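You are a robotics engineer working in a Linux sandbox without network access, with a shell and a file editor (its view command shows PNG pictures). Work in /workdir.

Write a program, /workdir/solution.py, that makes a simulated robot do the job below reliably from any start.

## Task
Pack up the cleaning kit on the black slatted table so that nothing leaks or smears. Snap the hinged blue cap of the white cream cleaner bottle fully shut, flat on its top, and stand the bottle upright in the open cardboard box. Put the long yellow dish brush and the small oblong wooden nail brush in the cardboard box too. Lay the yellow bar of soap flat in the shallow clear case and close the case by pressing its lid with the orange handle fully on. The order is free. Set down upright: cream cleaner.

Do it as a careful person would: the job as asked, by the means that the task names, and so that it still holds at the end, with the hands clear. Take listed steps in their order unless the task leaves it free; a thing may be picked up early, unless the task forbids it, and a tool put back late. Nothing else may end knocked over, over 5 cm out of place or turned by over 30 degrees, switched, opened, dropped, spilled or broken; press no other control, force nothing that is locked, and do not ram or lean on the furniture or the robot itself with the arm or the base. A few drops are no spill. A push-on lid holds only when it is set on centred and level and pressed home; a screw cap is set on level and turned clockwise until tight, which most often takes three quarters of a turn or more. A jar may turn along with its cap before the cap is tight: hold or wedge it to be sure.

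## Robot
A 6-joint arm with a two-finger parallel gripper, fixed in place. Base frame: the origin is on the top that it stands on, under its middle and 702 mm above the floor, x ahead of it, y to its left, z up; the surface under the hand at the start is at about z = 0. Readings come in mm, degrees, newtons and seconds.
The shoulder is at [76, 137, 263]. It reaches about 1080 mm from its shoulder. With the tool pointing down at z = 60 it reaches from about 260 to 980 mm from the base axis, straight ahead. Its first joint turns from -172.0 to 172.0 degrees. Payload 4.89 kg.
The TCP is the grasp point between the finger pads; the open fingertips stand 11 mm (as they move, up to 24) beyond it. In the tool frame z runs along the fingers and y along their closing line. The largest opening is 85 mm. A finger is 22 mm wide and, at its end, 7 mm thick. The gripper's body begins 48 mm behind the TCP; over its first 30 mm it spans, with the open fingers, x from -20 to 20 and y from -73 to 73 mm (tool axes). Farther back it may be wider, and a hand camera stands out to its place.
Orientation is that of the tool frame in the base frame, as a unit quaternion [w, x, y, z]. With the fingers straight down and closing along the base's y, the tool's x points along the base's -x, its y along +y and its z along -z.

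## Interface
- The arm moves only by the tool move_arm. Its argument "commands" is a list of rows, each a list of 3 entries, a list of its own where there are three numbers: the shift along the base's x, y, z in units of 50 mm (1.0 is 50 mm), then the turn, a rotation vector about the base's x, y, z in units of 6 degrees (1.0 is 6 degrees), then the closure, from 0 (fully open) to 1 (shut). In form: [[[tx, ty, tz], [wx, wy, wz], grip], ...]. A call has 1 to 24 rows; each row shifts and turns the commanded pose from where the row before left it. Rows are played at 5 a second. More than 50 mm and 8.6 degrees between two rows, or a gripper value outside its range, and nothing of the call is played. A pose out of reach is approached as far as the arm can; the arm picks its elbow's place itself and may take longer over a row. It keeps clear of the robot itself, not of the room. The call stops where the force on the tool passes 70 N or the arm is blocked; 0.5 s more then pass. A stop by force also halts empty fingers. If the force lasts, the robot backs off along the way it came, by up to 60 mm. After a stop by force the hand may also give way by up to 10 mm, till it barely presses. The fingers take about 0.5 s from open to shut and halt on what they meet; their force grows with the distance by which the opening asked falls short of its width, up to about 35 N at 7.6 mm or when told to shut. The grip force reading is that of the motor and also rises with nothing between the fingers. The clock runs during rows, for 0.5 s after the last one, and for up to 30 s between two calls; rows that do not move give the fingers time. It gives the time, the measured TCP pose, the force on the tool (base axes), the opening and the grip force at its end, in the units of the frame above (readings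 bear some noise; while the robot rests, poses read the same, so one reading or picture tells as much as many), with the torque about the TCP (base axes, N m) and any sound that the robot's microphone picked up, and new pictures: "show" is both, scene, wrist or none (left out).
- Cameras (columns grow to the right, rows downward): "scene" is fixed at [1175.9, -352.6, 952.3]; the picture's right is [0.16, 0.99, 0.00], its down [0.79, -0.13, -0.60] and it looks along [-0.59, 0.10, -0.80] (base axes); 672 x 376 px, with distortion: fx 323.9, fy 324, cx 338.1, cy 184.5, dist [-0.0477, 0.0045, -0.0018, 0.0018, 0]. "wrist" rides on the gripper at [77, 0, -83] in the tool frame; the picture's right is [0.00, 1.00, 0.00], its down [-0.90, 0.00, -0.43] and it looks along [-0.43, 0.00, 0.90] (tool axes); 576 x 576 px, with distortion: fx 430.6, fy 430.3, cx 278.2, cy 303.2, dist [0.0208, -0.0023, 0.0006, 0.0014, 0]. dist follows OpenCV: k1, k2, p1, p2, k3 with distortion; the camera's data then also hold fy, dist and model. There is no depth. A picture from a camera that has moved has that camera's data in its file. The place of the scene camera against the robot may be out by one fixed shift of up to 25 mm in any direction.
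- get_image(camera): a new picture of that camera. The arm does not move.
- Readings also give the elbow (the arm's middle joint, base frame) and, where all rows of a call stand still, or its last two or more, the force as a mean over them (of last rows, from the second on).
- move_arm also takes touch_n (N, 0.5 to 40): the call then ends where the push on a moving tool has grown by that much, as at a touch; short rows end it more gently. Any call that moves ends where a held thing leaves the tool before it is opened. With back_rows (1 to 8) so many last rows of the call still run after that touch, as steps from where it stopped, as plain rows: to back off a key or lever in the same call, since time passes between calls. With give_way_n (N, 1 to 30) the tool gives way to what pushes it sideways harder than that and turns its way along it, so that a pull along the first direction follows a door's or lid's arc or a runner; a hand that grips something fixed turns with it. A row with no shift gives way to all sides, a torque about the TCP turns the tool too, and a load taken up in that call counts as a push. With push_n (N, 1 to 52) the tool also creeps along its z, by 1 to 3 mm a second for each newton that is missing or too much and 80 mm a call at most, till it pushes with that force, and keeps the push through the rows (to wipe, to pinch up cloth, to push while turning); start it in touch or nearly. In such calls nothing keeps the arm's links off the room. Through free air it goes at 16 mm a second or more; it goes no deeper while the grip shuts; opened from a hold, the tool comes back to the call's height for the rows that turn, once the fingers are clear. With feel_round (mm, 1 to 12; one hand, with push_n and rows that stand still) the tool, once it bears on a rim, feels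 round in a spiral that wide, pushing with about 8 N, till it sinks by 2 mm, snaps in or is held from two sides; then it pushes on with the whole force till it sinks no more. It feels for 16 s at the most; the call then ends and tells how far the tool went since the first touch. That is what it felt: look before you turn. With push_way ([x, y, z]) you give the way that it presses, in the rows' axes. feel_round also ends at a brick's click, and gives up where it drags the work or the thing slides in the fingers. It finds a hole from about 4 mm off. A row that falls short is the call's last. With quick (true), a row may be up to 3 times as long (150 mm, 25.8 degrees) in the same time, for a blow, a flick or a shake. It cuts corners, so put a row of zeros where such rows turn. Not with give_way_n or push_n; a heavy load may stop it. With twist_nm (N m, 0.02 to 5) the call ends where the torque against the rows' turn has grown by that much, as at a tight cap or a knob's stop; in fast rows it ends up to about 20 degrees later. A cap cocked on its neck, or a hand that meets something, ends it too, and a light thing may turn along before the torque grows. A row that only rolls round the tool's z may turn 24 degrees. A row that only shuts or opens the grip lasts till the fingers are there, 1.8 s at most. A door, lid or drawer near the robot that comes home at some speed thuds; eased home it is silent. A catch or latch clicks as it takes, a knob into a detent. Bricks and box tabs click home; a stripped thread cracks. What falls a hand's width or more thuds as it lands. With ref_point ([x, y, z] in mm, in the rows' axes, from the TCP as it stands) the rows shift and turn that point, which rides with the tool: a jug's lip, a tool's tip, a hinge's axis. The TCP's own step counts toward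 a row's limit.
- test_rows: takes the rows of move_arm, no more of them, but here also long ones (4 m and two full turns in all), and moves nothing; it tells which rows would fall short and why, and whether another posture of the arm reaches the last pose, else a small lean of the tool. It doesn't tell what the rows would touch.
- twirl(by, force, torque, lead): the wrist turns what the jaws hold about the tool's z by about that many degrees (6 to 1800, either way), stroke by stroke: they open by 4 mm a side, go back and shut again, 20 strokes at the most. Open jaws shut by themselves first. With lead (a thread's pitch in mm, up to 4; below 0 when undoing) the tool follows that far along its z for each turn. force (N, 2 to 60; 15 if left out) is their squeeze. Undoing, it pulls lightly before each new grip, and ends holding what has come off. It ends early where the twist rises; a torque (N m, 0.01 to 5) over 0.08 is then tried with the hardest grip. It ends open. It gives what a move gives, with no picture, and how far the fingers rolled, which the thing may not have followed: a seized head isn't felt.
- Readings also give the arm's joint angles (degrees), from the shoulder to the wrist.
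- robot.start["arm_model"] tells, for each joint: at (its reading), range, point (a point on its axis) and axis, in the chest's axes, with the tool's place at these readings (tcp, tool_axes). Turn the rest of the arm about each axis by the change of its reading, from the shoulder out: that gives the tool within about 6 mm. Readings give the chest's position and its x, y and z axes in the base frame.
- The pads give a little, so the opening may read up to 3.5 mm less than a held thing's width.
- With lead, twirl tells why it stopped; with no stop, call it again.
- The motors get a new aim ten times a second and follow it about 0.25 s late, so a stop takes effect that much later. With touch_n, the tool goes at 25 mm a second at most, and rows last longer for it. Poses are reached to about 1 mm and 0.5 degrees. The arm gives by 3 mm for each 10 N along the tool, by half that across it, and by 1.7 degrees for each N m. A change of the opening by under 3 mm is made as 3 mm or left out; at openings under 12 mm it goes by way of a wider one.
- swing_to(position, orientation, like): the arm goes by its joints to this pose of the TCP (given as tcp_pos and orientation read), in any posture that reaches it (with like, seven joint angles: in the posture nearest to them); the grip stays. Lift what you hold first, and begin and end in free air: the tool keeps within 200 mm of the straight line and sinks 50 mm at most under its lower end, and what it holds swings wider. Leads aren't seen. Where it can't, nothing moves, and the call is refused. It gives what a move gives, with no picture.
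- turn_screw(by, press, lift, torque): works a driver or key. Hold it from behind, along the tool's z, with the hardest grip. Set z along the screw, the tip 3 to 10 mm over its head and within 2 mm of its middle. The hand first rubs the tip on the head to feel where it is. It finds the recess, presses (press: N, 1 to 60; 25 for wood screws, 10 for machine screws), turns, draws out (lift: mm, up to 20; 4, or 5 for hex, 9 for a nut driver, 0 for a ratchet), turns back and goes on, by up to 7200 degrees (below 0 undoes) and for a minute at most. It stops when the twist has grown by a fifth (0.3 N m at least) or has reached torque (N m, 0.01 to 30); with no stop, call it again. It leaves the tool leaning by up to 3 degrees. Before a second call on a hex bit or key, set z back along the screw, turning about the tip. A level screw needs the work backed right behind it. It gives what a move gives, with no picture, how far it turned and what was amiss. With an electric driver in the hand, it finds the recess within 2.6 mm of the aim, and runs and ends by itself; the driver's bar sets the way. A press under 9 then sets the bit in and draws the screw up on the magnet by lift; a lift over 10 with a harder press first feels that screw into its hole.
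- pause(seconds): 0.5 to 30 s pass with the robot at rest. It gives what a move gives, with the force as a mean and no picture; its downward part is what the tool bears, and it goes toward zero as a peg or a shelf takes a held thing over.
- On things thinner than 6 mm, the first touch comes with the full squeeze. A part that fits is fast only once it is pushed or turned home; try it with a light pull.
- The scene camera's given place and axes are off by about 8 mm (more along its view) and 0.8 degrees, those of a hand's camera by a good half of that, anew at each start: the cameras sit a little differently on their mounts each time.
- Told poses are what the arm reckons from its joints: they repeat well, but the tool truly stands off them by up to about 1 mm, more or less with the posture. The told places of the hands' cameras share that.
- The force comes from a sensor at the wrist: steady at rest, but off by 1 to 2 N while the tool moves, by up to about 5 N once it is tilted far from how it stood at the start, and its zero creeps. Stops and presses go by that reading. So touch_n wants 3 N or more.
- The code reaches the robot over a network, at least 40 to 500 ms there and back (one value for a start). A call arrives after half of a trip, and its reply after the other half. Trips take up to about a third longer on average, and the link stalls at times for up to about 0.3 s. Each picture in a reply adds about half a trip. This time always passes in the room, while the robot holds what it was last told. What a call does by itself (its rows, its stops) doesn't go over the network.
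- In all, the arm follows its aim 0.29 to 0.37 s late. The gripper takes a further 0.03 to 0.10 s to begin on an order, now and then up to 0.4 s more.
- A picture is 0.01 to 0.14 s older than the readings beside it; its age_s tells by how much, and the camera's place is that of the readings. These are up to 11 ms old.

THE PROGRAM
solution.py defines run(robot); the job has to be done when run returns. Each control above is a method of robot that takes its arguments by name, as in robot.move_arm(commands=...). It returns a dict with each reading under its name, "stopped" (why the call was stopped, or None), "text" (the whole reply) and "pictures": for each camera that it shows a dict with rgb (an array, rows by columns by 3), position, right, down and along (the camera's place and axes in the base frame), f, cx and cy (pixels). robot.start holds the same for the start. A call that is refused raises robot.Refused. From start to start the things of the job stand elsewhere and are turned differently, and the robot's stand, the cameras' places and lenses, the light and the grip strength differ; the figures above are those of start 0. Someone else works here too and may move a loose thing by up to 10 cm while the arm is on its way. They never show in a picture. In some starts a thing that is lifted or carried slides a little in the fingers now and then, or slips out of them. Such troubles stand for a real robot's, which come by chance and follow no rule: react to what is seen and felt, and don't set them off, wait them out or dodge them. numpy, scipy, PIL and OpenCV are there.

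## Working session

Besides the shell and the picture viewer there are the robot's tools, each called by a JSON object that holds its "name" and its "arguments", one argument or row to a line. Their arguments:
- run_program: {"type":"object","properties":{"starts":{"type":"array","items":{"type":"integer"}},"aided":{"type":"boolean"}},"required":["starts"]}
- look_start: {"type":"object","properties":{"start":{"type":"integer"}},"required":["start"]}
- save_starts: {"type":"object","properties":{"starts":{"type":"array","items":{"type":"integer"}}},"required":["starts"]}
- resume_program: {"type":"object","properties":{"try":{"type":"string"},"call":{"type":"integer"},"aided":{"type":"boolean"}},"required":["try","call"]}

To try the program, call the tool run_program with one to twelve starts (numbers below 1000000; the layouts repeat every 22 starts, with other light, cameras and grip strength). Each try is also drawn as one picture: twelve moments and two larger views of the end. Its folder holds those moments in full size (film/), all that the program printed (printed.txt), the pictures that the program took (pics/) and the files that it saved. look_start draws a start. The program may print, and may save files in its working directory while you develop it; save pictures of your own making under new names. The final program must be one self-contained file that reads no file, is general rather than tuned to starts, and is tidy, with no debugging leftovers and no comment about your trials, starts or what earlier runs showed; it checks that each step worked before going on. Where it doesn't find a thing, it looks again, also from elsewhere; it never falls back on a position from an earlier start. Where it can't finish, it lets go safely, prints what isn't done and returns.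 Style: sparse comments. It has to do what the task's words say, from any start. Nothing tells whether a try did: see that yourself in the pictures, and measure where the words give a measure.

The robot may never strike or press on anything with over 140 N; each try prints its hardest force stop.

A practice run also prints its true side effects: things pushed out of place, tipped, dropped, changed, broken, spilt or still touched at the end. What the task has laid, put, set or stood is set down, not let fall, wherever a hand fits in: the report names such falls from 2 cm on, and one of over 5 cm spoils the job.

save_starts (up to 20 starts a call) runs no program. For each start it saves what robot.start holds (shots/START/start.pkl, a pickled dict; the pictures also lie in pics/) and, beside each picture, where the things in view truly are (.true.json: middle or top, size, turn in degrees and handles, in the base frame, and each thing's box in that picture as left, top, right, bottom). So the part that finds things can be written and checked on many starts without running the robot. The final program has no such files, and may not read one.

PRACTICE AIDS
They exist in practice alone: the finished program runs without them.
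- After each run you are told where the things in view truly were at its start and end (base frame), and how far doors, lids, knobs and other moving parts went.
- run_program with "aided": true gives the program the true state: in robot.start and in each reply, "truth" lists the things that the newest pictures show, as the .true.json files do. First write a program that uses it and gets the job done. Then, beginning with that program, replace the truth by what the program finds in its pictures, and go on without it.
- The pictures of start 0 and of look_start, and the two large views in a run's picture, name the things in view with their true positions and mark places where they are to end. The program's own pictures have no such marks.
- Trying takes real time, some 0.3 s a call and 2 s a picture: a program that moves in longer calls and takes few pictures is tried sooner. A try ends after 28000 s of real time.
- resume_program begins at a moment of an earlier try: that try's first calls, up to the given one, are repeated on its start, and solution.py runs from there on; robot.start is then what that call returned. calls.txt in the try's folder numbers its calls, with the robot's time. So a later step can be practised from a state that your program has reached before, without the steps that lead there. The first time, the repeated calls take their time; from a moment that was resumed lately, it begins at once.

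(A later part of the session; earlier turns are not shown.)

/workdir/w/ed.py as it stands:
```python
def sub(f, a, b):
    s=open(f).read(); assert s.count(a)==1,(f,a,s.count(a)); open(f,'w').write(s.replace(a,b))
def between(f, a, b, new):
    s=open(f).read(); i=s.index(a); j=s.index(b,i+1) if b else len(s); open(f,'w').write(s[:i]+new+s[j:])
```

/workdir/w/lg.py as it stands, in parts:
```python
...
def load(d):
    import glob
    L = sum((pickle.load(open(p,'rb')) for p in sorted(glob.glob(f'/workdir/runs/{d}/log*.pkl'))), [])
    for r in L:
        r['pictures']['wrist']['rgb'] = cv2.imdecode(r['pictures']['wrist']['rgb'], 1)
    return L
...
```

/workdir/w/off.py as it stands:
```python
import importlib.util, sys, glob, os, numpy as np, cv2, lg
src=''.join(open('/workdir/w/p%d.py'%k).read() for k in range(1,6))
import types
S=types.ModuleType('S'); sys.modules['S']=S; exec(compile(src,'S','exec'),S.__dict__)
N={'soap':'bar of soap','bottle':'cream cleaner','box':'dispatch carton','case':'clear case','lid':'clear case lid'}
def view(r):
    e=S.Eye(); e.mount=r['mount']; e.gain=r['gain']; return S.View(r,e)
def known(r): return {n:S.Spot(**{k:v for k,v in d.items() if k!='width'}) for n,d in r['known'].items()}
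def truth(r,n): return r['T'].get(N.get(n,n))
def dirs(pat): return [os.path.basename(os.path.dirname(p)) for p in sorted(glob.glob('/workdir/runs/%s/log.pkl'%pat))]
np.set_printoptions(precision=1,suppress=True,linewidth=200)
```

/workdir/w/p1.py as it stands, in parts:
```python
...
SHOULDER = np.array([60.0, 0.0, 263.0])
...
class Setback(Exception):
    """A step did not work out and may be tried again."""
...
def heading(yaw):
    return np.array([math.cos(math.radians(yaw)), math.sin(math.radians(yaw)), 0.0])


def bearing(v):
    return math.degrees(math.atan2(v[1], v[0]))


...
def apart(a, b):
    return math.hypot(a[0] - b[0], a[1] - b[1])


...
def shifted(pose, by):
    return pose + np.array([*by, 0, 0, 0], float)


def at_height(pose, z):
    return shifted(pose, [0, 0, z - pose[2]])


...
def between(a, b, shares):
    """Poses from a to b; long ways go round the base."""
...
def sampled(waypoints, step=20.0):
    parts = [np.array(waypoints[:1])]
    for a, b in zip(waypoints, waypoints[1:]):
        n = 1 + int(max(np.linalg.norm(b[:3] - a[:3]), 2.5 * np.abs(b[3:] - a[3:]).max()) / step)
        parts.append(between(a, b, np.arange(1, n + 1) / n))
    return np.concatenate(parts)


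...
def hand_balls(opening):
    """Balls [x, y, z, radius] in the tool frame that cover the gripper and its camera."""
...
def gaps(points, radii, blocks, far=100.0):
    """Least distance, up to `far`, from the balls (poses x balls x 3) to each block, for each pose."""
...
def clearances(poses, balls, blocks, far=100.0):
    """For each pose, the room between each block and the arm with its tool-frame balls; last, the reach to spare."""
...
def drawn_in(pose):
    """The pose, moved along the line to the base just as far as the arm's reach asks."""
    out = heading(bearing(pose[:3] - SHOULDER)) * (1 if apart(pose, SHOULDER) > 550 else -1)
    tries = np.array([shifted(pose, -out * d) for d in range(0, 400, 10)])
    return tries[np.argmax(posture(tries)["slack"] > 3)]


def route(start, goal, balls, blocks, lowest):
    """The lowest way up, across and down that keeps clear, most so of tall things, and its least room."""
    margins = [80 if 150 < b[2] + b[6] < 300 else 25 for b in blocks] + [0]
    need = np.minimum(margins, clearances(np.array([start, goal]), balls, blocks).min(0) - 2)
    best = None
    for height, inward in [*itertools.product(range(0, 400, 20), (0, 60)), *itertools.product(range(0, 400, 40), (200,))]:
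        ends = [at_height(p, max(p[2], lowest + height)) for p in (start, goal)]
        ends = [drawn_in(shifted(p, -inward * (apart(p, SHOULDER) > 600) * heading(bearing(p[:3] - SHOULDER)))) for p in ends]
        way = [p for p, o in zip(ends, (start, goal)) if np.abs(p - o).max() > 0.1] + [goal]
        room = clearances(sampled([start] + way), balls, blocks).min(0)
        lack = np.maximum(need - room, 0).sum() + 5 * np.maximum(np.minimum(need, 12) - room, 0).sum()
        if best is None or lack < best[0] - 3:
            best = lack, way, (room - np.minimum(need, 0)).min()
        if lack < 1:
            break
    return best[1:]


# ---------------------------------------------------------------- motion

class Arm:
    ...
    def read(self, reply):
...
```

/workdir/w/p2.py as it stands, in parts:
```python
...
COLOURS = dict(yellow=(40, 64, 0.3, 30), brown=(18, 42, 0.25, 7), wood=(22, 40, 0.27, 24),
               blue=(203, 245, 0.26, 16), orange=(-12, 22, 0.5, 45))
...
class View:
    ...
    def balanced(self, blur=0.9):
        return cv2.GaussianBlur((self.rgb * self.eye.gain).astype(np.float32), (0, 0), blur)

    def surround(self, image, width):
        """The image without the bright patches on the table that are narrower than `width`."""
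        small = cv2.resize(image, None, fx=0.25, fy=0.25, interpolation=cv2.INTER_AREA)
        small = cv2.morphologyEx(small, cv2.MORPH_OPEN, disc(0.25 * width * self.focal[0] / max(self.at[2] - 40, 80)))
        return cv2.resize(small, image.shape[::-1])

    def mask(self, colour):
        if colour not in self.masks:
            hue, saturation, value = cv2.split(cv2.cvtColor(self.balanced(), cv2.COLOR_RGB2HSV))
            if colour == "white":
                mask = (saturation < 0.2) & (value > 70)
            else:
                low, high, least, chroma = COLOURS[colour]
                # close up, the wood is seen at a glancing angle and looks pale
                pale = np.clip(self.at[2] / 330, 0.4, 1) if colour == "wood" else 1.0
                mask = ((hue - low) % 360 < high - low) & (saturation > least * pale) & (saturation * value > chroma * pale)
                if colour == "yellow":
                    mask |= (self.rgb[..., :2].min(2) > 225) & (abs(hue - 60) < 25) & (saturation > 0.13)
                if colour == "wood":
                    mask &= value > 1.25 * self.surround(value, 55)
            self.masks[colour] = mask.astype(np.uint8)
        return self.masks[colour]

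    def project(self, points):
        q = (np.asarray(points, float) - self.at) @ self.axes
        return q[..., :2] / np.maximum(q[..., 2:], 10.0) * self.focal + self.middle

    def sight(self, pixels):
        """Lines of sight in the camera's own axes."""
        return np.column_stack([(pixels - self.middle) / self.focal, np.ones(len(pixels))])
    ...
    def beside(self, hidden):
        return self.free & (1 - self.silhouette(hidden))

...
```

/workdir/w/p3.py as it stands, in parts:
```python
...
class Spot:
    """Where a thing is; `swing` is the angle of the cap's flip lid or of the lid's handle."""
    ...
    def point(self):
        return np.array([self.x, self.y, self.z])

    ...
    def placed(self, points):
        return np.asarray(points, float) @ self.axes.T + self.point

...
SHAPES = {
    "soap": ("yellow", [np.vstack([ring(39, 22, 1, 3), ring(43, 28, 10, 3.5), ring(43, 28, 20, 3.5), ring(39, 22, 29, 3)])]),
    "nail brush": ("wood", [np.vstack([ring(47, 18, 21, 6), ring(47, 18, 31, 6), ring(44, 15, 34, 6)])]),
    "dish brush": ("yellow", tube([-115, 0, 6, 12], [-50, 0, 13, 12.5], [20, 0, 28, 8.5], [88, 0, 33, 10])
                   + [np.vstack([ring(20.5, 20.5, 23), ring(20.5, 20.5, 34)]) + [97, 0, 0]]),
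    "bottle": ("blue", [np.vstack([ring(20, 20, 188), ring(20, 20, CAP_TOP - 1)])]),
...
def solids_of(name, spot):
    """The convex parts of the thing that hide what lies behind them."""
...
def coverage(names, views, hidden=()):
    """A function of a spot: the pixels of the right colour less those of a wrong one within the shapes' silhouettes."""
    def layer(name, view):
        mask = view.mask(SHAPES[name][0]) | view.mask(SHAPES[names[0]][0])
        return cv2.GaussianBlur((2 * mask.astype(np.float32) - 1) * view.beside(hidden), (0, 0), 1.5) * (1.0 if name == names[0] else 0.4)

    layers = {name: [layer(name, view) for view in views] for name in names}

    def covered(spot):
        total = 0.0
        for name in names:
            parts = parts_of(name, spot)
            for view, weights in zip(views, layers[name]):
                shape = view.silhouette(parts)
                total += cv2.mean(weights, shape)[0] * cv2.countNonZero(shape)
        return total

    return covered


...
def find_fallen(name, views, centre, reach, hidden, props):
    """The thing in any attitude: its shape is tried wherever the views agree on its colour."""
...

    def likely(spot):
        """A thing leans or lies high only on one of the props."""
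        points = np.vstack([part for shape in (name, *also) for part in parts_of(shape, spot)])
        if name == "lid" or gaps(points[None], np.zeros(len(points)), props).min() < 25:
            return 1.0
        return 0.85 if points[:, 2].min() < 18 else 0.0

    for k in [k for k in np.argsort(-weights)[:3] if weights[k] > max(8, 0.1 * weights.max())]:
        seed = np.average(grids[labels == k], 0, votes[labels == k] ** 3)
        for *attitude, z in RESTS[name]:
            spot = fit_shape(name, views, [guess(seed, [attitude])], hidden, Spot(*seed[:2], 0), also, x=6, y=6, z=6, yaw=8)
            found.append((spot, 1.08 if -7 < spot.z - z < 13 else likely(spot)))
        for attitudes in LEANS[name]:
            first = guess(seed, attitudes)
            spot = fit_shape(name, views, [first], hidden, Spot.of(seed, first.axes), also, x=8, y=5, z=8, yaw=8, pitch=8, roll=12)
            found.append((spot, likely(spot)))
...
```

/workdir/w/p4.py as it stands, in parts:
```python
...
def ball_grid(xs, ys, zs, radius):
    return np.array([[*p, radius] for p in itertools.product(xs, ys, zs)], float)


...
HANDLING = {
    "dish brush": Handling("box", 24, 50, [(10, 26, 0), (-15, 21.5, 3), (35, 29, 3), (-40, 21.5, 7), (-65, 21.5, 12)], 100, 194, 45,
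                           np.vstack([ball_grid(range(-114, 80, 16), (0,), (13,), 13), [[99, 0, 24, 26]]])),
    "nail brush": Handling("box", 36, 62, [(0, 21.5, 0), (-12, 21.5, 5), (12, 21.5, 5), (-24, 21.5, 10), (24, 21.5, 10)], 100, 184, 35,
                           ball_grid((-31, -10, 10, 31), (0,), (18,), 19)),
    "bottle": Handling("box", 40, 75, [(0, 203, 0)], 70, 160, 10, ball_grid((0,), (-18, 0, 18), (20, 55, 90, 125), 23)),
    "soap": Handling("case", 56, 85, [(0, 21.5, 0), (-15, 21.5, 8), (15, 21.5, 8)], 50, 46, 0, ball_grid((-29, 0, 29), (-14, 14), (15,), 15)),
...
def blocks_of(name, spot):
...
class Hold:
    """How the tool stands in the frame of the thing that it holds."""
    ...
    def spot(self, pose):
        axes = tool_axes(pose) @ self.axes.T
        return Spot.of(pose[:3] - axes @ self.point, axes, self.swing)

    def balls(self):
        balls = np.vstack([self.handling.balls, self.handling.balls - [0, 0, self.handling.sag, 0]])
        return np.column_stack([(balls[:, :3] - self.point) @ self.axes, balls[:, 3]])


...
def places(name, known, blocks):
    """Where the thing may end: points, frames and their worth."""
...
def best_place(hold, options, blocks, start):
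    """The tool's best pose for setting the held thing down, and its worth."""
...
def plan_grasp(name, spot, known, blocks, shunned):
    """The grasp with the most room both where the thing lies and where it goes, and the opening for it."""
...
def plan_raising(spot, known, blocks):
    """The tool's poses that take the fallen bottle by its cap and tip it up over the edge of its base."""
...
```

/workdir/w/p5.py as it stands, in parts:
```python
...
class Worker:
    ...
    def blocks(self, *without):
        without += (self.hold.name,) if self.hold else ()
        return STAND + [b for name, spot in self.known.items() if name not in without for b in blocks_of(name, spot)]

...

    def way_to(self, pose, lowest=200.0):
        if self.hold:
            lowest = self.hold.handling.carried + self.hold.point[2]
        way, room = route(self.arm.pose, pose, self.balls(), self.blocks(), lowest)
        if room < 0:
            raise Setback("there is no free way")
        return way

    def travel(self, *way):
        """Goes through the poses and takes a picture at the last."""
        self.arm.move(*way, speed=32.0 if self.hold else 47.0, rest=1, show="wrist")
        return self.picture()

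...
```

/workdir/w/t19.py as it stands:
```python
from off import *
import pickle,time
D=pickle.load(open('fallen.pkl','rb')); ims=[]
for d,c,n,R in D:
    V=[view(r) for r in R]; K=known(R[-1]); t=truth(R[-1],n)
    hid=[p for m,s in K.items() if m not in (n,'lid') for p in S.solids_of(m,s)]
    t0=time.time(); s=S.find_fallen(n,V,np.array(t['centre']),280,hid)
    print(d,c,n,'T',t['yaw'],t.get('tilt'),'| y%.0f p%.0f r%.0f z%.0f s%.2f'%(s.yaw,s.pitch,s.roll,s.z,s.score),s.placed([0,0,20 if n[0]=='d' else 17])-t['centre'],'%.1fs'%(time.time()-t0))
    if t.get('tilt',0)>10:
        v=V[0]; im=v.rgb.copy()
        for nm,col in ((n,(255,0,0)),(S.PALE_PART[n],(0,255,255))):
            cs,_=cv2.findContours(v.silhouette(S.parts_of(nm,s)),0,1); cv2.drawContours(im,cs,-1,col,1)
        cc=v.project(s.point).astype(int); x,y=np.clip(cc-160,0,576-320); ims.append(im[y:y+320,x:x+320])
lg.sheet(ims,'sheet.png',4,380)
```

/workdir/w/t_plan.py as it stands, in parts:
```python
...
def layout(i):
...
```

View /workdir/w/sheet.png

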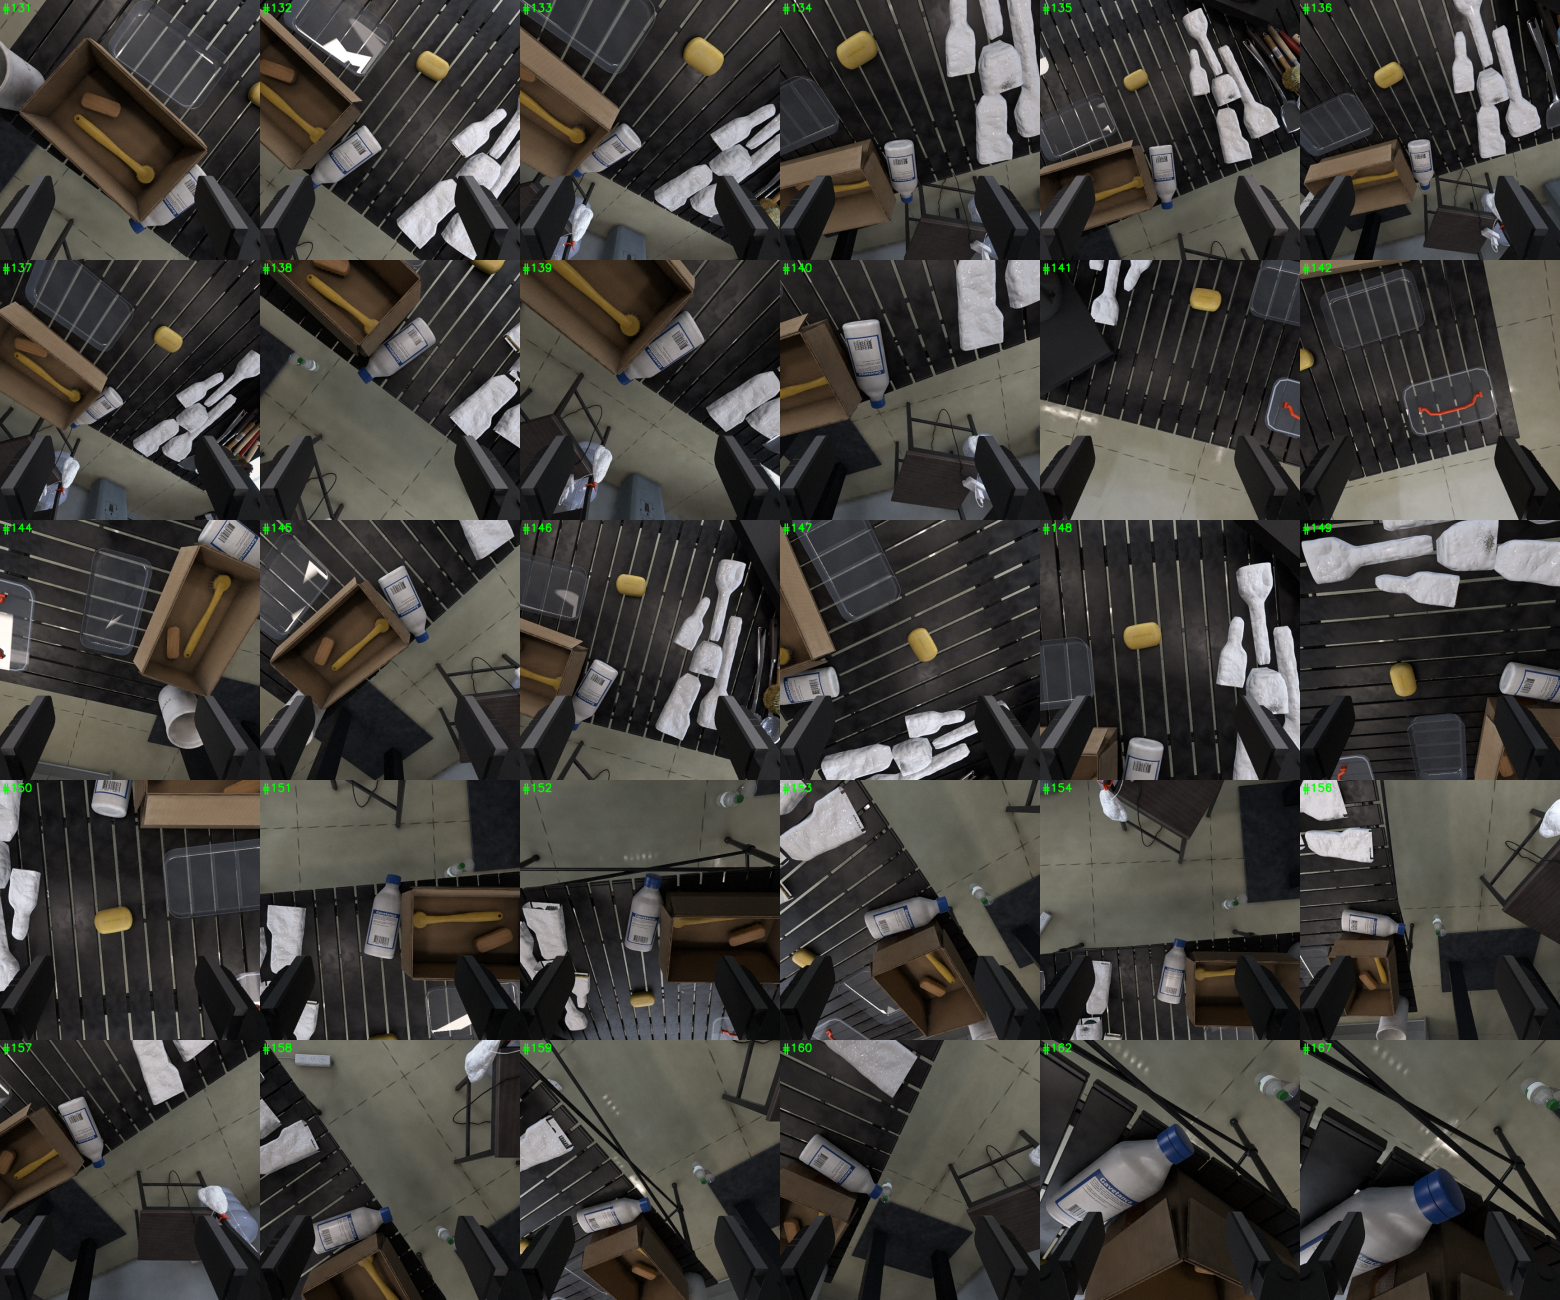

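```bash
cd /workdir/w && cp p?.py old/ && python - <<'E'
from ed import *
between('p2.py','''    def mask(self, colour):''','''    def project(self, points):''','''    def mask(self, colour):
        if colour not in self.masks:
            hue, saturation, value = cv2.split(cv2.cvtColor(self.balanced(), cv2.COLOR_RGB2HSV))
            low, high, least, chroma = COLOURS[colour]
            # close up, the wood is seen at a glancing angle and looks pale
            pale = np.clip(self.at[2] / 330, 0.4, 1) if colour == "wood" else 1.0
            mask = ((hue - low) % 360 < high - low) & (saturation > least * pale) & (saturation * value > chroma * pale)
            if colour == "yellow":
                mask |= (self.rgb[..., :2].min(2) > 225) & (abs(hue - 60) < 25) & (saturation > 0.13)
            if colour == "wood":
                mask &= value > 1.25 * self.surround(value, 55)
            self.masks[colour] = mask.astype(np.uint8)
        return self.masks[colour]

    def whiteness(self):
        """1 on white things, 0 on the pale floor and -1 elsewhere."""
        if "white" not in self.masks:
            _, saturation, value = cv2.split(cv2.cvtColor(self.balanced(), cv2.COLOR_RGB2HSV))
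            pale = (saturation < 0.2) & (value > 70)
            self.masks["white"] = np.where(pale, value > 1.4 * self.surround(value, 130), -1)
        return self.masks["white"]

''')
between('p3.py','''    def layer(name, view):''','''    layers = {name: [layer''','''    def layer(name, view):
        weights = np.maximum(2.0 * view.mask(SHAPES[names[0]][0]) - 1, -1 if name == names[0] else view.whiteness())
        return cv2.GaussianBlur((weights * view.beside(hidden)).astype(np.float32), (0, 0), 1.5) * (1.0 if name == names[0] else 0.4)

''')
between('p3.py','''    def likely(spot):''','''    for k in [k for k in np.argsort(-weights)[:3]''','''    def likely(spot):
        """A thing leans or lies high only where a prop bears its upper half."""
        balls = HANDLING[name].balls
        centres = spot.placed(balls[:, :3])
        upper = centres[:, 2] > centres[:, 2].mean() - 5
        if name == "lid" or gaps(centres[None, upper], balls[upper, 3], props).min() < 15:
            return 1.0
        return 0.0 if (centres[:, 2] - balls[:, 3]).min() > 18 else 0.9 if centres[:, 2].max() < 65 else 0.6

''')
sub('p4.py','''70, 160, 10, ball_grid((0,), (-18, 0, 18), (20, 55, 90, 125), 23)),''','''40, 160, 10,
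                       np.vstack([ball_grid((0,), (-18, 0, 18), (20, 55, 90, 125), 23), ball_grid((0,), (0,), (160, 195), 21)])),''')
sub('p4.py','(-65, 21.5, 12)], 100, 194, 45','(-65, 21.5, 12)], 45, 194, 45')
sub('p4.py','(24, 21.5, 10)], 100, 184, 35','(24, 21.5, 10)], 40, 184, 35')
between('p1.py','''def route(start, goal''','''# ---------------------------------------------------------------- motion''','''def low_ways(start, goal, lowest):
    """Ways that climb to a high goal as late as they can, the latest first."""
    climb = 80 / max(apart(start, goal), 100)
    for share, height, extra in itertools.product(np.arange(0.9 - climb, 0, -0.06), (0, 30, 60), (5, 25)):
        foot, crest = between(start, goal, [share, share + climb])
        low = max(start[2], lowest + height)
        yield [at_height(start, low), at_height(foot, low), at_height(crest, goal[2] + extra), goal]


def high_ways(start, goal, lowest):
    """Ways up, across and down, the lowest first."""
    for height, inward in [*itertools.product(range(0, 400, 20), (0, 60)), *itertools.product(range(0, 400, 40), (200,))]:
        ends = [at_height(p, max(p[2], lowest + height)) for p in (start, goal)]
        yield [drawn_in(shifted(p, -inward * (apart(p, SHOULDER) > 600) * heading(bearing(p[:3] - SHOULDER)))) for p in ends] + [goal]


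def route(start, goal, balls, blocks, lowest, laden=False):
    """The lowest way that keeps clear, most so of tall things, and its least room."""
    margins = [80 if 150 < b[2] + b[6] < 300 else 25 for b in blocks] + [0]
    need = np.minimum(margins, clearances(np.array([start, goal]), balls, blocks).min(0) - 2)
    low = low_ways(start, goal, lowest) if laden and goal[2] > start[2] + 80 else ()
    best = None
    for way in itertools.chain(low, high_ways(start, goal, lowest)):
        way = [p for before, p in zip([start] + way, way) if np.abs(p - before).max() > 0.1] or [goal]
        room = clearances(sampled([start] + way), balls, blocks).min(0)
        lack = np.maximum(need - room, 0).sum() + 5 * np.maximum(np.minimum(need, 12) - room, 0).sum()
        if best is None or lack < best[0] - 3:
            best = lack, way, (room - np.minimum(need, 0)).min()
        if lack < 1:
            break
    return best[1:]


''')
sub('p5.py',"way, room = route(self.arm.pose, pose, self.balls(), self.blocks(), lowest)\n        if room < 0","way, room = route(self.arm.pose, pose, self.balls(), self.blocks(), lowest, laden=bool(self.hold))\n        if room < 0")
E
cat > t_route.py <<'E'
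src=open('t_plan.py').read().split("if __name__")[0]; exec(src)
for i in range(22):
    K=layout(i); out=[]
    for n in ('nail brush','dish brush','bottle'):
        H=HANDLING[n]; B=blocks(K,[n]); g,o=plan_grasp(n,K[n],K,B,[])
        h=Hold(n,K[n],g); p,w=best_place(h,places(n,K,B),B,g); t=time.time()
        st=shifted(g,[0,0,40]); way,room=route(st,shifted(p,[0,0,H.rise]),np.vstack([hand_balls(H.width),h.balls()]),B,H.carried+h.point[2],True)
        out.append('%s %s r%.0f %.1fs'%(n[:4],' '.join('%.0f@%.0f'%(apart(q,st),q[2]-h.point[2]) for q in way),room,time.time()-t))
        K[n]=h.spot(p)
    print(i,' | '.join(out))
E
python t_route.py
```

```text
0 nail 0@100 134@100 214@217 326@192 r24 0.0s | dish 0@105 401@105 486@207 700@202 r26 0.0s | bott 0@180 219@180 219@166 r37 0.1s
1 nail 0@200 352@200 352@190 r30 0.1s | dish 0@345 631@345 631@202 r15 0.2s | bott 0@100 58@100 138@191 256@166 r25 0.0s
2 nail 0@100 451@100 532@215 636@190 r13 0.0s | dish 0@105 426@105 511@207 673@202 r12 0.0s | bott 0@100 13@100 93@191 260@166 r26 0.0s
3 nail 0@100 74@100 154@217 288@192 r22 0.0s | dish 0@105 273@105 355@227 623@202 r11 0.1s | bott 0@100 22@100 102@191 213@166 r27 0.0s
4 nail 0@70 19@70 99@197 415@192 r27 0.1s | dish 0@105 385@105 469@207 672@202 r25 0.0s | bott 0@70 19@70 98@191 276@166 r27 0.1s
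5 nail 0@100 98@100 178@217 306@192 r27 0.0s | dish 0@105 440@105 524@227 684@202 r23 0.0s | bott 0@100 77@100 157@191 292@166 r27 0.0s
6 nail 0@220 425@220 425@192 r42 0.1s | dish 0@105 320@105 403@207 633@202 r24 0.0s | bott 0@100 2@100 81@191 196@166 r29 0.0s
7 nail 0@100 184@100 264@215 369@190 r27 0.0s | dish 0@105 306@105 389@227 610@202 r22 0.0s | bott 0@180 245@180 245@166 r37 0.1s
8 nail 0@100 281@100 365@197 479@192 r24 0.0s | dish 0@105 473@105 558@207 729@202 r28 0.0s | bott 0@70 108@70 188@191 314@166 r26 0.0s
9 nail 0@100 240@100 323@217 422@192 r26 0.0s | dish 0@225 677@225 677@202 r41 0.2s | bott 0@180 216@180 216@166 r24 0.1s
10 nail 0@100 18@100 92@197 417@192 r27 0.1s | dish 0@105 345@105 427@207 665@202 r24 0.0s | bott 0@70 64@70 143@191 245@166 r22 0.0s
11 nail 0@100 408@100 492@217 592@192 r26 0.0s | dish 0@105 359@105 442@207 631@202 r25 0.0s | bott 0@100 6@100 86@191 205@166 r27 0.0s
12 nail 0@100 256@100 339@217 442@192 r23 0.0s | dish 0@105 357@105 440@227 630@202 r2 0.0s | bott 0@70 84@70 164@191 343@166 r24 0.0s
13 nail 0@100 502@100 588@197 711@192 r31 0.0s | dish 0@265 769@265 769@202 r33 0.2s | bott 0@180 191@180 191@166 r37 0.1s
14 nail 0@100 295@100 377@217 654@192 r30 0.1s | dish 0@105 355@105 437@207 687@202 r27 0.0s | bott 0@70 132@70 212@191 322@166 r28 0.0s
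15 nail 0@100 404@100 489@197 590@192 r27 0.0s | dish 0@105 352@105 436@207 628@202 r6 0.0s | bott 0@100 46@100 126@191 263@166 r25 0.0s
16 nail 0@100 489@100 572@217 685@192 r26 0.0s | dish 0@105 202@105 282@207 606@202 r2 0.1s | bott 0@100 98@100 179@191 253@166 r22 0.0s
17 nail 0@100 296@100 380@197 498@192 r29 0.0s | dish 0@105 302@105 385@207 607@202 r28 0.0s | bott 0@180 148@180 148@166 r27 0.1s
18 nail 0@100 401@100 486@197 589@192 r29 0.0s | dish 0@105 387@105 471@207 678@202 r24 0.0s | bott 0@180 224@180 224@166 r37 0.1s
19 nail 0@100 68@100 147@217 275@192 r25 0.0s | dish 0@105 379@105 462@227 660@202 r28 0.2s | bott 0@100 10@100 90@191 216@166 r24 0.0s
20 nail 0@100 290@100 373@197 487@192 r18 0.0s | dish 0@105 309@105 392@207 616@202 r24 0.0s | bott 0@100 86@100 166@191 282@166 r29 0.0s
21 nail 0@100 189@100 269@197 414@192 r28 0.0s | dish 0@105 429@105 514@207 676@202 r27 0.0s | bott 0@180 176@180 176@166 r37 0.1s
```

```bash
cd /workdir/w && cat > t20.py <<'E'
from off import *
import re
for d,calls,T in (('024_start30',(97,135,138),None),('025_start53',(134,137,140,153,157,160,179),[715,9,23]),('025_start42',(98,101),[436,-66,23])):
  L=lg.load(d)
  for c in calls:
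    k=[i for i,r in enumerate(L) if r['call']==c][0]; R=L[k-2:k+1]
    V=[view(r) for r in R]; K=known(R[-1]); n='bottle'; ctr=np.array(T or truth(R[-1],n)['centre'])
    hid=[p for m,s in K.items() if m not in (n,'lid') for p in S.solids_of(m,s)]
    B=S.STAND+[b for m,s in K.items() if m!=n for b in S.blocks_of(m,s)]
    s=S.find_fallen(n,V,ctr,280,hid,B)
    if not s: print(d,c,None); continue
    print(d,c,'| y%.0f p%.0f r%.0f z%.0f s%.2f'%(s.yaw,s.pitch,s.roll,s.z,s.score),s.placed([0,0,103])-ctr,end=' ')
    if s.tilt>25:
        try: w,u=S.plan_raising(s,K,B); print(w[0],w[-1][4],end='')
        except S.Setback as e: print(e,end='')
    print()
E
python t20.py; sed -i 's/280,hid)/280,hid,S.STAND+[b for m,s in K.items() if m!=n for b in S.blocks_of(m,s)])/' t19.py; python t19.py
```

```text
024_start30 97 | y95 p-0 r-0 z2 s0.89 [0.3 1.1 2.1] 
024_start30 135 | y-180 p90 r0 z29 s0.62 [-0.4  1.6  5.7] [245.6 -65.6  33.9   0.1  30.   -0. ] 59.7
024_start30 138 | y-180 p90 r-0 z30 s0.64 [-0.4  1.6  7.3] [245.6 -65.6  35.5   0.1  30.   -0. ] 59.7
025_start53 134 None
025_start53 137 | y29 p90 r0 z24 s0.45 [1.1 3.5 0.7] there is no room to stand the bottle up
025_start53 140 | y29 p90 r0 z25 s0.58 [0.3 2.8 1.6] there is no room to stand the bottle up
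025_start53 153 | y29 p90 r0 z27 s0.76 [2.  3.9 3.8] there is no room to stand the bottle up
025_start53 157 | y29 p90 r0 z27 s0.68 [0.8 4.1 4.1] there is no room to stand the bottle up
025_start53 160 | y30 p90 r-0 z28 s0.73 [4.6 4.9 4.6] there is no room to stand the bottle up
025_start53 179 | y28 p90 r0 z30 s0.70 [0.4 6.5 6.7] there is no room to stand the bottle up
025_start42 98 | y158 p90 r-0 z24 s0.60 [1.  0.4 0.9] [347.2 -28.9  29.9 -22.3   0.    0. ] 59.40000000000002
025_start42 101 | y158 p90 r0 z20 s0.74 [-0.5 -0.2 -2.5] [345.6 -29.8  27.5 -22.    0.    0. ] 59.39999999999999
022_start16 70 dish brush T -61.0 0 | y-61 p-0 r-0 z1 s0.99 [-0.6 -0.9  1.8] 3.2s
023_start26 88 dish brush T 139.0 0 | y139 p-0 r-0 z2 s0.99 [1.1 0.1 2.3] 3.2s
023_start27 51 nail brush T 56.0 90 | y56 p-0 r90 z22 s0.80 [-1.9 -1.9  3.7] 1.4s
023_start28 74 dish brush T -70.0 142 | y-70 p-5 r-140 z24 s0.75 [ 0.3 -0.8 -3.2] 3.3s
023_start28 77 dish brush T -70.0 142 | y109 p-0 r-80 z5 s0.73 [ 0.   7.9 -3.6] 2.7s
023_start28 80 dish brush T -70.0 142 | y110 p1 r-76 z3 s0.71 [-0.2  9.1 -3.9] 2.8s
023_start28 101 dish brush T -70.0 142 | y-69 p-5 r-140 z26 s0.75 [ 1.1 -0.9 -1.5] 2.9s
023_start28 234 dish brush T -70.0 142 | y-70 p-5 r-140 z26 s0.75 [ 0.9 -0.1 -1. ] 2.9s
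023_start28 251 dish brush T -58.0 138 | y-70 p-5 r-140 z25 s0.75 [-5.6 -0.7 -3.3] 2.9s
023_start28 271 dish brush T -58.0 138 | y-70 p-5 r-140 z26 s0.80 [-4.4 -3.5 -2.7] 3.2s
023_start30 67 dish brush T 141.0 3 | y141 p-0 r-0 z1 s0.97 [0.8 0.8 1.9] 3.0s
023_start30 285 dish brush T 141.0 3 | y142 p-0 r-0 z0 s0.98 [0.9 1.  1.1] 3.1s
023_start31 88 dish brush T 83.0 0 | y83 p-0 r-0 z2 s0.98 [ 0.4 -0.7  1.8] 2.9s
```

```bash
cd /workdir/w && python - <<'E'
from ed import *
between('p1.py','''def low_ways(''','''def high_ways(''','''def low_ways(start, goal, lowest):
    """Ways that climb to a high goal late, the lowest on the whole first."""
    climb, aside = 80 / max(apart(start, goal), 100), heading(bearing(goal - start) + 90)
    ranked = []
    for share, height, extra, detour in itertools.product(np.arange(0.9 - climb, 0, -0.07), (0, 22, 55), (3, 22), (0, -60, 60, -120, 120)):
        foot, crest = shifted(between(start, goal, [share, share + climb]), detour * aside)
        low, high = max(start[2], lowest + height), goal[2] + extra
        way = [at_height(start, low), at_height(foot, low), at_height(crest, high), goal]
        ranked.append((high - (high - low) * (share + climb / 2) + 0.5 * height + 0.25 * abs(detour), way))
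    return [way for _, way in sorted(ranked, key=lambda r: r[0])]


''')
sub('p1.py','''def route(start, goal, balls, blocks, lowest, laden=False):
    """The lowest way that keeps clear, most so of tall things, and its least room."""
    margins = [80 if 150 < b[2] + b[6] < 300 else 25 for b in blocks] + [0]
''','''def route(start, goal, balls, blocks, lowest, sag=None):
    """The lowest way that keeps clear, most so of tall things, and its least room; a load may hang lower by `sag`."""
    laden = sag is not None
    wall, tall = (25 + sag, 40) if laden else (25, 80)
    margins = [wall if 120 < z + half < 150 else tall if 150 < z + half < 300 else 25 for _, _, z, *_, half in blocks] + [0]
''')
sub('p4.py','''        balls = np.vstack([self.handling.balls, self.handling.balls - [0, 0, self.handling.sag, 0]])
''','''        balls = self.handling.balls
''')
between('p5.py','''    def way_to(self''','''    def travel(self''','''    def way_to(self, pose, lowest=200.0):
        sag = None
        if self.hold:
            lowest, sag = self.hold.handling.carried + self.hold.point[2], self.hold.handling.sag
        way, room = route(self.arm.pose, pose, self.balls(), self.blocks(), lowest, sag)
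        if room < 0:
            raise Setback("there is no free way")
        return way

''')
sub('p4.py','(-65, 21.5, 12)], 45, 194, 45','(-65, 21.5, 12)], 40, 194, 45')
E
sed -i 's/H.carried+h.point\[2\],True)/H.carried+h.point[2],H.sag)/' t_route.py; python t_route.py; grep -h " bring " /workdir/runs/02[0-4]*/dev.txt | grep -o "held err.*" | awk '{print}' | sort -t't' -k3 | grep -vE " t[0-9]( |$)" | cut -c1-100 | head -60 | awk 'NR%3==0'
```

```text
0 nail 53@40 133@195 326@192 r24 0.1s | dish 0@62 380@62 464@205 700@202 r27 0.1s | bott 142@40 202@169 219@166 r33 0.1s
1 nail 0@62 155@62 228@193 352@190 r27 0.2s | dish 0@62 402@62 481@224 631@202 r15 0.1s | bott 89@40 155@169 256@166 r34 0.1s
2 nail 0@62 399@62 480@193 636@190 r27 0.1s | dish 0@62 412@62 497@205 673@202 r12 0.1s | bott 151@40 212@169 260@166 r34 0.1s
3 nail 17@40 96@195 288@192 r52 0.1s | dish 0@62 330@62 413@205 623@202 r11 0.1s | bott 165@40 226@188 213@166 r36 0.0s
4 nail 0@62 191@62 266@195 415@192 r27 0.1s | dish 0@62 364@62 447@205 672@202 r26 0.1s | bott 154@40 219@169 276@166 r34 0.1s
5 nail 42@40 120@195 306@192 r43 0.1s | dish 0@62 376@62 459@205 684@202 r28 0.1s | bott 207@40 272@169 292@166 r34 0.0s
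6 nail 0@62 275@62 347@195 425@192 r27 0.1s | dish 0@62 294@62 376@224 633@202 r26 0.1s | bott 120@40 156@169 196@166 r34 0.1s
7 nail 0@62 147@62 227@193 369@190 r27 0.1s | dish 0@62 239@62 319@205 610@202 r28 0.1s | bott 0@62 119@62 136@169 245@166 r34 0.2s
8 nail 0@62 237@62 320@195 479@192 r27 0.1s | dish 0@62 457@62 542@205 729@202 r29 0.1s | bott 151@40 226@188 314@166 r34 0.0s
9 nail 0@62 172@62 253@195 422@192 r27 0.1s | dish 269@40 350@205 677@202 r22 0.1s | bott 0@160 216@166 r24 0.3s
10 nail 168@40 249@195 417@192 r29 0.1s | dish 254@40 338@205 665@202 r40 0.1s | bott 35@40 114@169 245@166 r34 0.0s
11 nail 0@62 318@62 399@195 592@192 r27 0.1s | dish 0@62 340@62 422@224 631@202 r26 0.1s | bott 0@62 140@62 195@169 205@166 r25 0.1s
12 nail 0@62 216@62 298@214 442@192 r27 0.1s | dish 205@40 284@205 630@202 r15 0.1s | bott 210@40 283@169 343@166 r34 0.1s
13 nail 0@62 495@62 580@214 711@192 r27 0.0s | dish 0@62 483@62 567@224 769@202 r28 0.1s | bott 122@40 158@169 191@166 r34 0.1s
14 nail 173@40 251@195 654@192 r23 0.1s | dish 232@40 311@205 687@202 r36 0.1s | bott 241@40 313@188 322@166 r36 0.0s
15 nail 0@62 355@62 439@195 590@192 r27 0.1s | dish 0@62 332@62 416@205 628@202 r6 0.1s | bott 170@40 233@169 263@166 r34 0.0s
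16 nail 0@62 432@62 515@195 685@192 r23 0.2s | dish 0@62 202@62 282@205 606@202 r13 0.2s | bott 56@40 135@169 253@166 r34 0.0s
17 nail 0@62 251@62 333@195 498@192 r27 0.1s | dish 0@62 278@62 360@205 607@202 r30 0.1s | bott 0@160 148@166 r27 0.2s
18 nail 0@62 352@62 436@195 589@192 r27 0.1s | dish 269@40 350@205 678@202 r25 0.1s | bott 0@62 119@62 142@188 224@166 r35 0.2s
19 nail 0@62 156@62 212@195 275@192 r27 0.1s | dish 0@62 359@62 441@205 660@202 r29 0.1s | bott 123@40 164@169 216@166 r34 0.1s
20 nail 0@62 245@62 327@195 487@192 r27 0.1s | dish 0@62 284@62 366@224 616@202 r26 0.1s | bott 53@40 132@169 282@166 r34 0.1s
21 nail 115@40 195@195 414@192 r35 0.1s | dish 0@62 414@62 499@205 676@202 r28 0.1s | bott 0@180 176@180 176@166 r44 0.2s
held err[  1.5  -0.8 -12.3] T[796.0, -51.0, 221.0] y178.0 t17
held err[ 0.   0.6 -0.1] T[802.0, -41.0, 209.0] y158.0 t12
held err[ 0.1  0.  -0.5] T[1014.0, -174.0, 211.0] y3.0 t24
held err[ 0.2 -0.3 -0.3] T[848.0, -82.0, 209.0] y159.0 t12
held err[ 0.6 -0.  -0.5] T[996.0, -195.0, 210.0] y-173.0 t24
held err[ 0.9  0.6 -0.9] T[792.0, -94.0, 210.0] y-29.0 t12
held err[ 1.1  4.4 22.2] T[801.0, -46.0, 186.0] y158.0 t12
held err[ 1.5 -0.3  0.5] T[783.0, 46.0, 222.0] y142.0 t26
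held err[ 3.2 -4.4  1.8] T[764.0, 34.0, 220.0] y-27.0 t11
held err[ 4.1 45.3 -9. ] T[700.0, -63.0, 277.0] y19.0 t26 cap0.3
held err[-0.2 -1.3  0.1] T[785.0, 53.0, 222.0] y-39.0 t12
held err[-0.4  0.9  2.6] T[847.0, -158.0, 206.0] y-22.0 t13
held err[-0.4 -0.3 -0.2] T[844.0, -128.0, 209.0] y-33.0 t11
held err[-0.6  0.2 -0.4] T[1014.0, -175.0, 211.0] y3.0 t24
held err[-0.7  0.1 -0.1] T[799.0, -53.0, 210.0] y-22.0 t12
held err[-1.4  0.6 -0.1] T[998.0, -194.0, 210.0] y-173.0 t24
held err[-1.8  0.5 -0.6] T[833.0, -29.0, 224.0] y-43.0 t12
held err[0.  0.6 0.6] T[906.0, -41.0, 222.0] y131.0 t25
held err[0.7 1.3 0.5] T[1008.0, -80.0, 222.0] y138.0 t28
held err[2.5 1.  0.7] T[830.0, -130.0, 221.0] y134.0 t26
```

```bash
cd /workdir/w && python - <<'E'
from ed import *
between('p1.py','''def low_ways(''','''def high_ways(''','''def low_ways(start, goal, lowest):
    """Ways that climb to a high goal late, those with the least area under them first."""
    climb, aside = 80 / max(apart(start, goal), 100), heading(bearing(goal - start) + 90)
    ranked = []
    for share, height, extra, detour in itertools.product(np.arange(0.9 - climb, 0, -0.07), (0, 22, 55), (3, 22), (0, -60, 60, -120, 120)):
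        foot, crest = shifted(between(start, goal, [share, share + climb]), detour * aside)
        low, high = max(start[2], lowest + height), goal[2] + extra
        area = apart(start, foot) * (height + 40) + apart(crest, goal) * (high - lowest + 40) + 60 * abs(detour)
        ranked.append((area, [at_height(start, low), at_height(foot, low), at_height(crest, high), goal]))
    return [way for _, way in sorted(ranked, key=lambda r: r[0])]


''')
E
cat >> t_route.py <<'E'
E
python - <<'E'
s=open('/workdir/w/t_route.py').read()
s=s.replace("for i in range(22):","IM=[]\nfor i in range(22):\n    im=np.zeros((330,330,3),np.uint8); P=lambda q:np.int32(np.column_stack([(300-np.atleast_2d(q)[:,1])*0.3,(1150-np.atleast_2d(q)[:,0])*0.3]))\n    for b in blocks(layout(i),[]): cv2.polylines(im,[P(Spot(b[0],b[1],b[3]).placed([[x*b[4],y*b[5],0] for x,y in((1,1),(1,-1),(-1,-1),(-1,1))]))],True,(120,120,120))\n    cv2.putText(im,str(i),(3,14),0,0.5,(255,255,255)); IM.append(im)")
s=s.replace("        K[n]=h.spot(p)","        K[n]=h.spot(p); q=sampled([st]+way,8)\n        for a in q: u=np.clip((a[2]-h.point[2]-40)/150,0,1); cv2.circle(im,tuple(map(int,P(a)[0])),1,(0,int(255*(1-u)),int(255*u)),-1)")
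s+="cv2.imwrite('sheet.png',np.vstack([np.hstack((IM+[0*im]*2)[k:k+6]) for k in range(0,24,6)]))\n"
open('/workdir/w/t_route.py','w').write(s)
E
python t_route.py
```

```text
0 nail 0@95 76@95 155@195 326@192 r40 0.1s | dish 0@62 363@62 452@205 700@202 r28 0.1s | bott 60@40 104@169 219@166 r32 0.1s
1 nail 0@62 85@62 164@193 352@190 r27 0.1s | dish 0@62 402@62 481@224 631@202 r15 0.1s | bott 25@40 105@169 256@166 r34 0.1s
2 nail 0@62 399@62 480@193 636@190 r27 0.1s | dish 0@62 412@62 497@205 673@202 r12 0.1s | bott 0@95 8@95 88@188 260@166 r34 0.1s
3 nail 17@40 96@195 288@192 r52 0.1s | dish 0@62 330@62 413@205 623@202 r11 0.1s | bott 0@95 7@95 87@188 213@166 r39 0.1s
4 nail 0@62 191@62 266@195 415@192 r27 0.1s | dish 0@62 351@62 438@205 672@202 r28 0.1s | bott 0@95 14@95 92@188 276@166 r41 0.1s
5 nail 0@62 63@62 141@195 306@192 r46 0.1s | dish 0@62 376@62 459@205 684@202 r28 0.1s | bott 121@40 193@169 292@166 r34 0.1s
6 nail 0@62 168@62 244@195 425@192 r29 0.1s | dish 0@62 294@62 376@224 633@202 r26 0.1s | bott 0@95 0@95 79@188 196@166 r35 0.0s
7 nail 0@62 147@62 227@193 369@190 r27 0.0s | dish 0@62 239@62 319@205 610@202 r28 0.1s | bott 0@62 119@62 136@169 245@166 r34 0.2s
8 nail 0@62 237@62 320@195 479@192 r27 0.1s | dish 0@62 457@62 542@205 729@202 r29 0.1s | bott 93@40 173@188 314@166 r36 0.0s
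9 nail 0@62 172@62 253@195 422@192 r27 0.1s | dish 0@62 350@62 439@205 677@202 r29 0.1s | bott 0@160 216@166 r24 0.2s
10 nail 168@40 249@195 417@192 r29 0.0s | dish 254@40 338@205 665@202 r40 0.1s | bott 52@40 131@188 245@166 r31 0.0s
11 nail 0@62 318@62 399@195 592@192 r27 0.1s | dish 0@62 340@62 422@224 631@202 r26 0.1s | bott 0@62 60@62 105@169 205@166 r34 0.1s
12 nail 0@62 216@62 298@214 442@192 r27 0.1s | dish 0@62 292@62 374@205 630@202 r15 0.1s | bott 119@40 194@169 343@166 r34 0.1s
13 nail 0@62 495@62 580@214 711@192 r27 0.0s | dish 0@62 483@62 567@224 769@202 r28 0.1s | bott 122@40 158@169 191@166 r34 0.1s
14 nail 0@62 263@62 343@195 654@192 r27 0.1s | dish 0@62 327@62 409@205 687@202 r28 0.1s | bott 119@40 199@188 322@166 r37 0.0s
15 nail 0@62 355@62 439@195 590@192 r27 0.0s | dish 0@62 332@62 416@205 628@202 r6 0.1s | bott 88@40 157@169 263@166 r34 0.1s
16 nail 0@62 432@62 515@195 685@192 r23 0.1s | dish 0@62 202@62 282@205 606@202 r13 0.1s | bott 73@40 153@188 253@166 r33 0.0s
17 nail 0@62 251@62 333@195 498@192 r27 0.0s | dish 0@62 278@62 360@205 607@202 r30 0.1s | bott 0@160 148@166 r27 0.1s
18 nail 0@62 352@62 436@195 589@192 r27 0.0s | dish 0@62 347@62 437@205 678@202 r25 0.1s | bott 0@62 119@62 142@188 224@166 r35 0.2s
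19 nail 0@95 13@95 92@195 275@192 r45 0.1s | dish 0@62 359@62 441@205 660@202 r29 0.1s | bott 61@40 109@188 216@166 r32 0.1s
20 nail 0@62 245@62 327@195 487@192 r27 0.0s | dish 0@62 284@62 366@224 616@202 r26 0.1s | bott 53@40 132@169 282@166 r34 0.0s
21 nail 115@40 195@195 414@192 r35 0.1s | dish 0@62 414@62 499@205 676@202 r28 0.1s | bott 0@180 176@180 176@166 r44 0.1s
```

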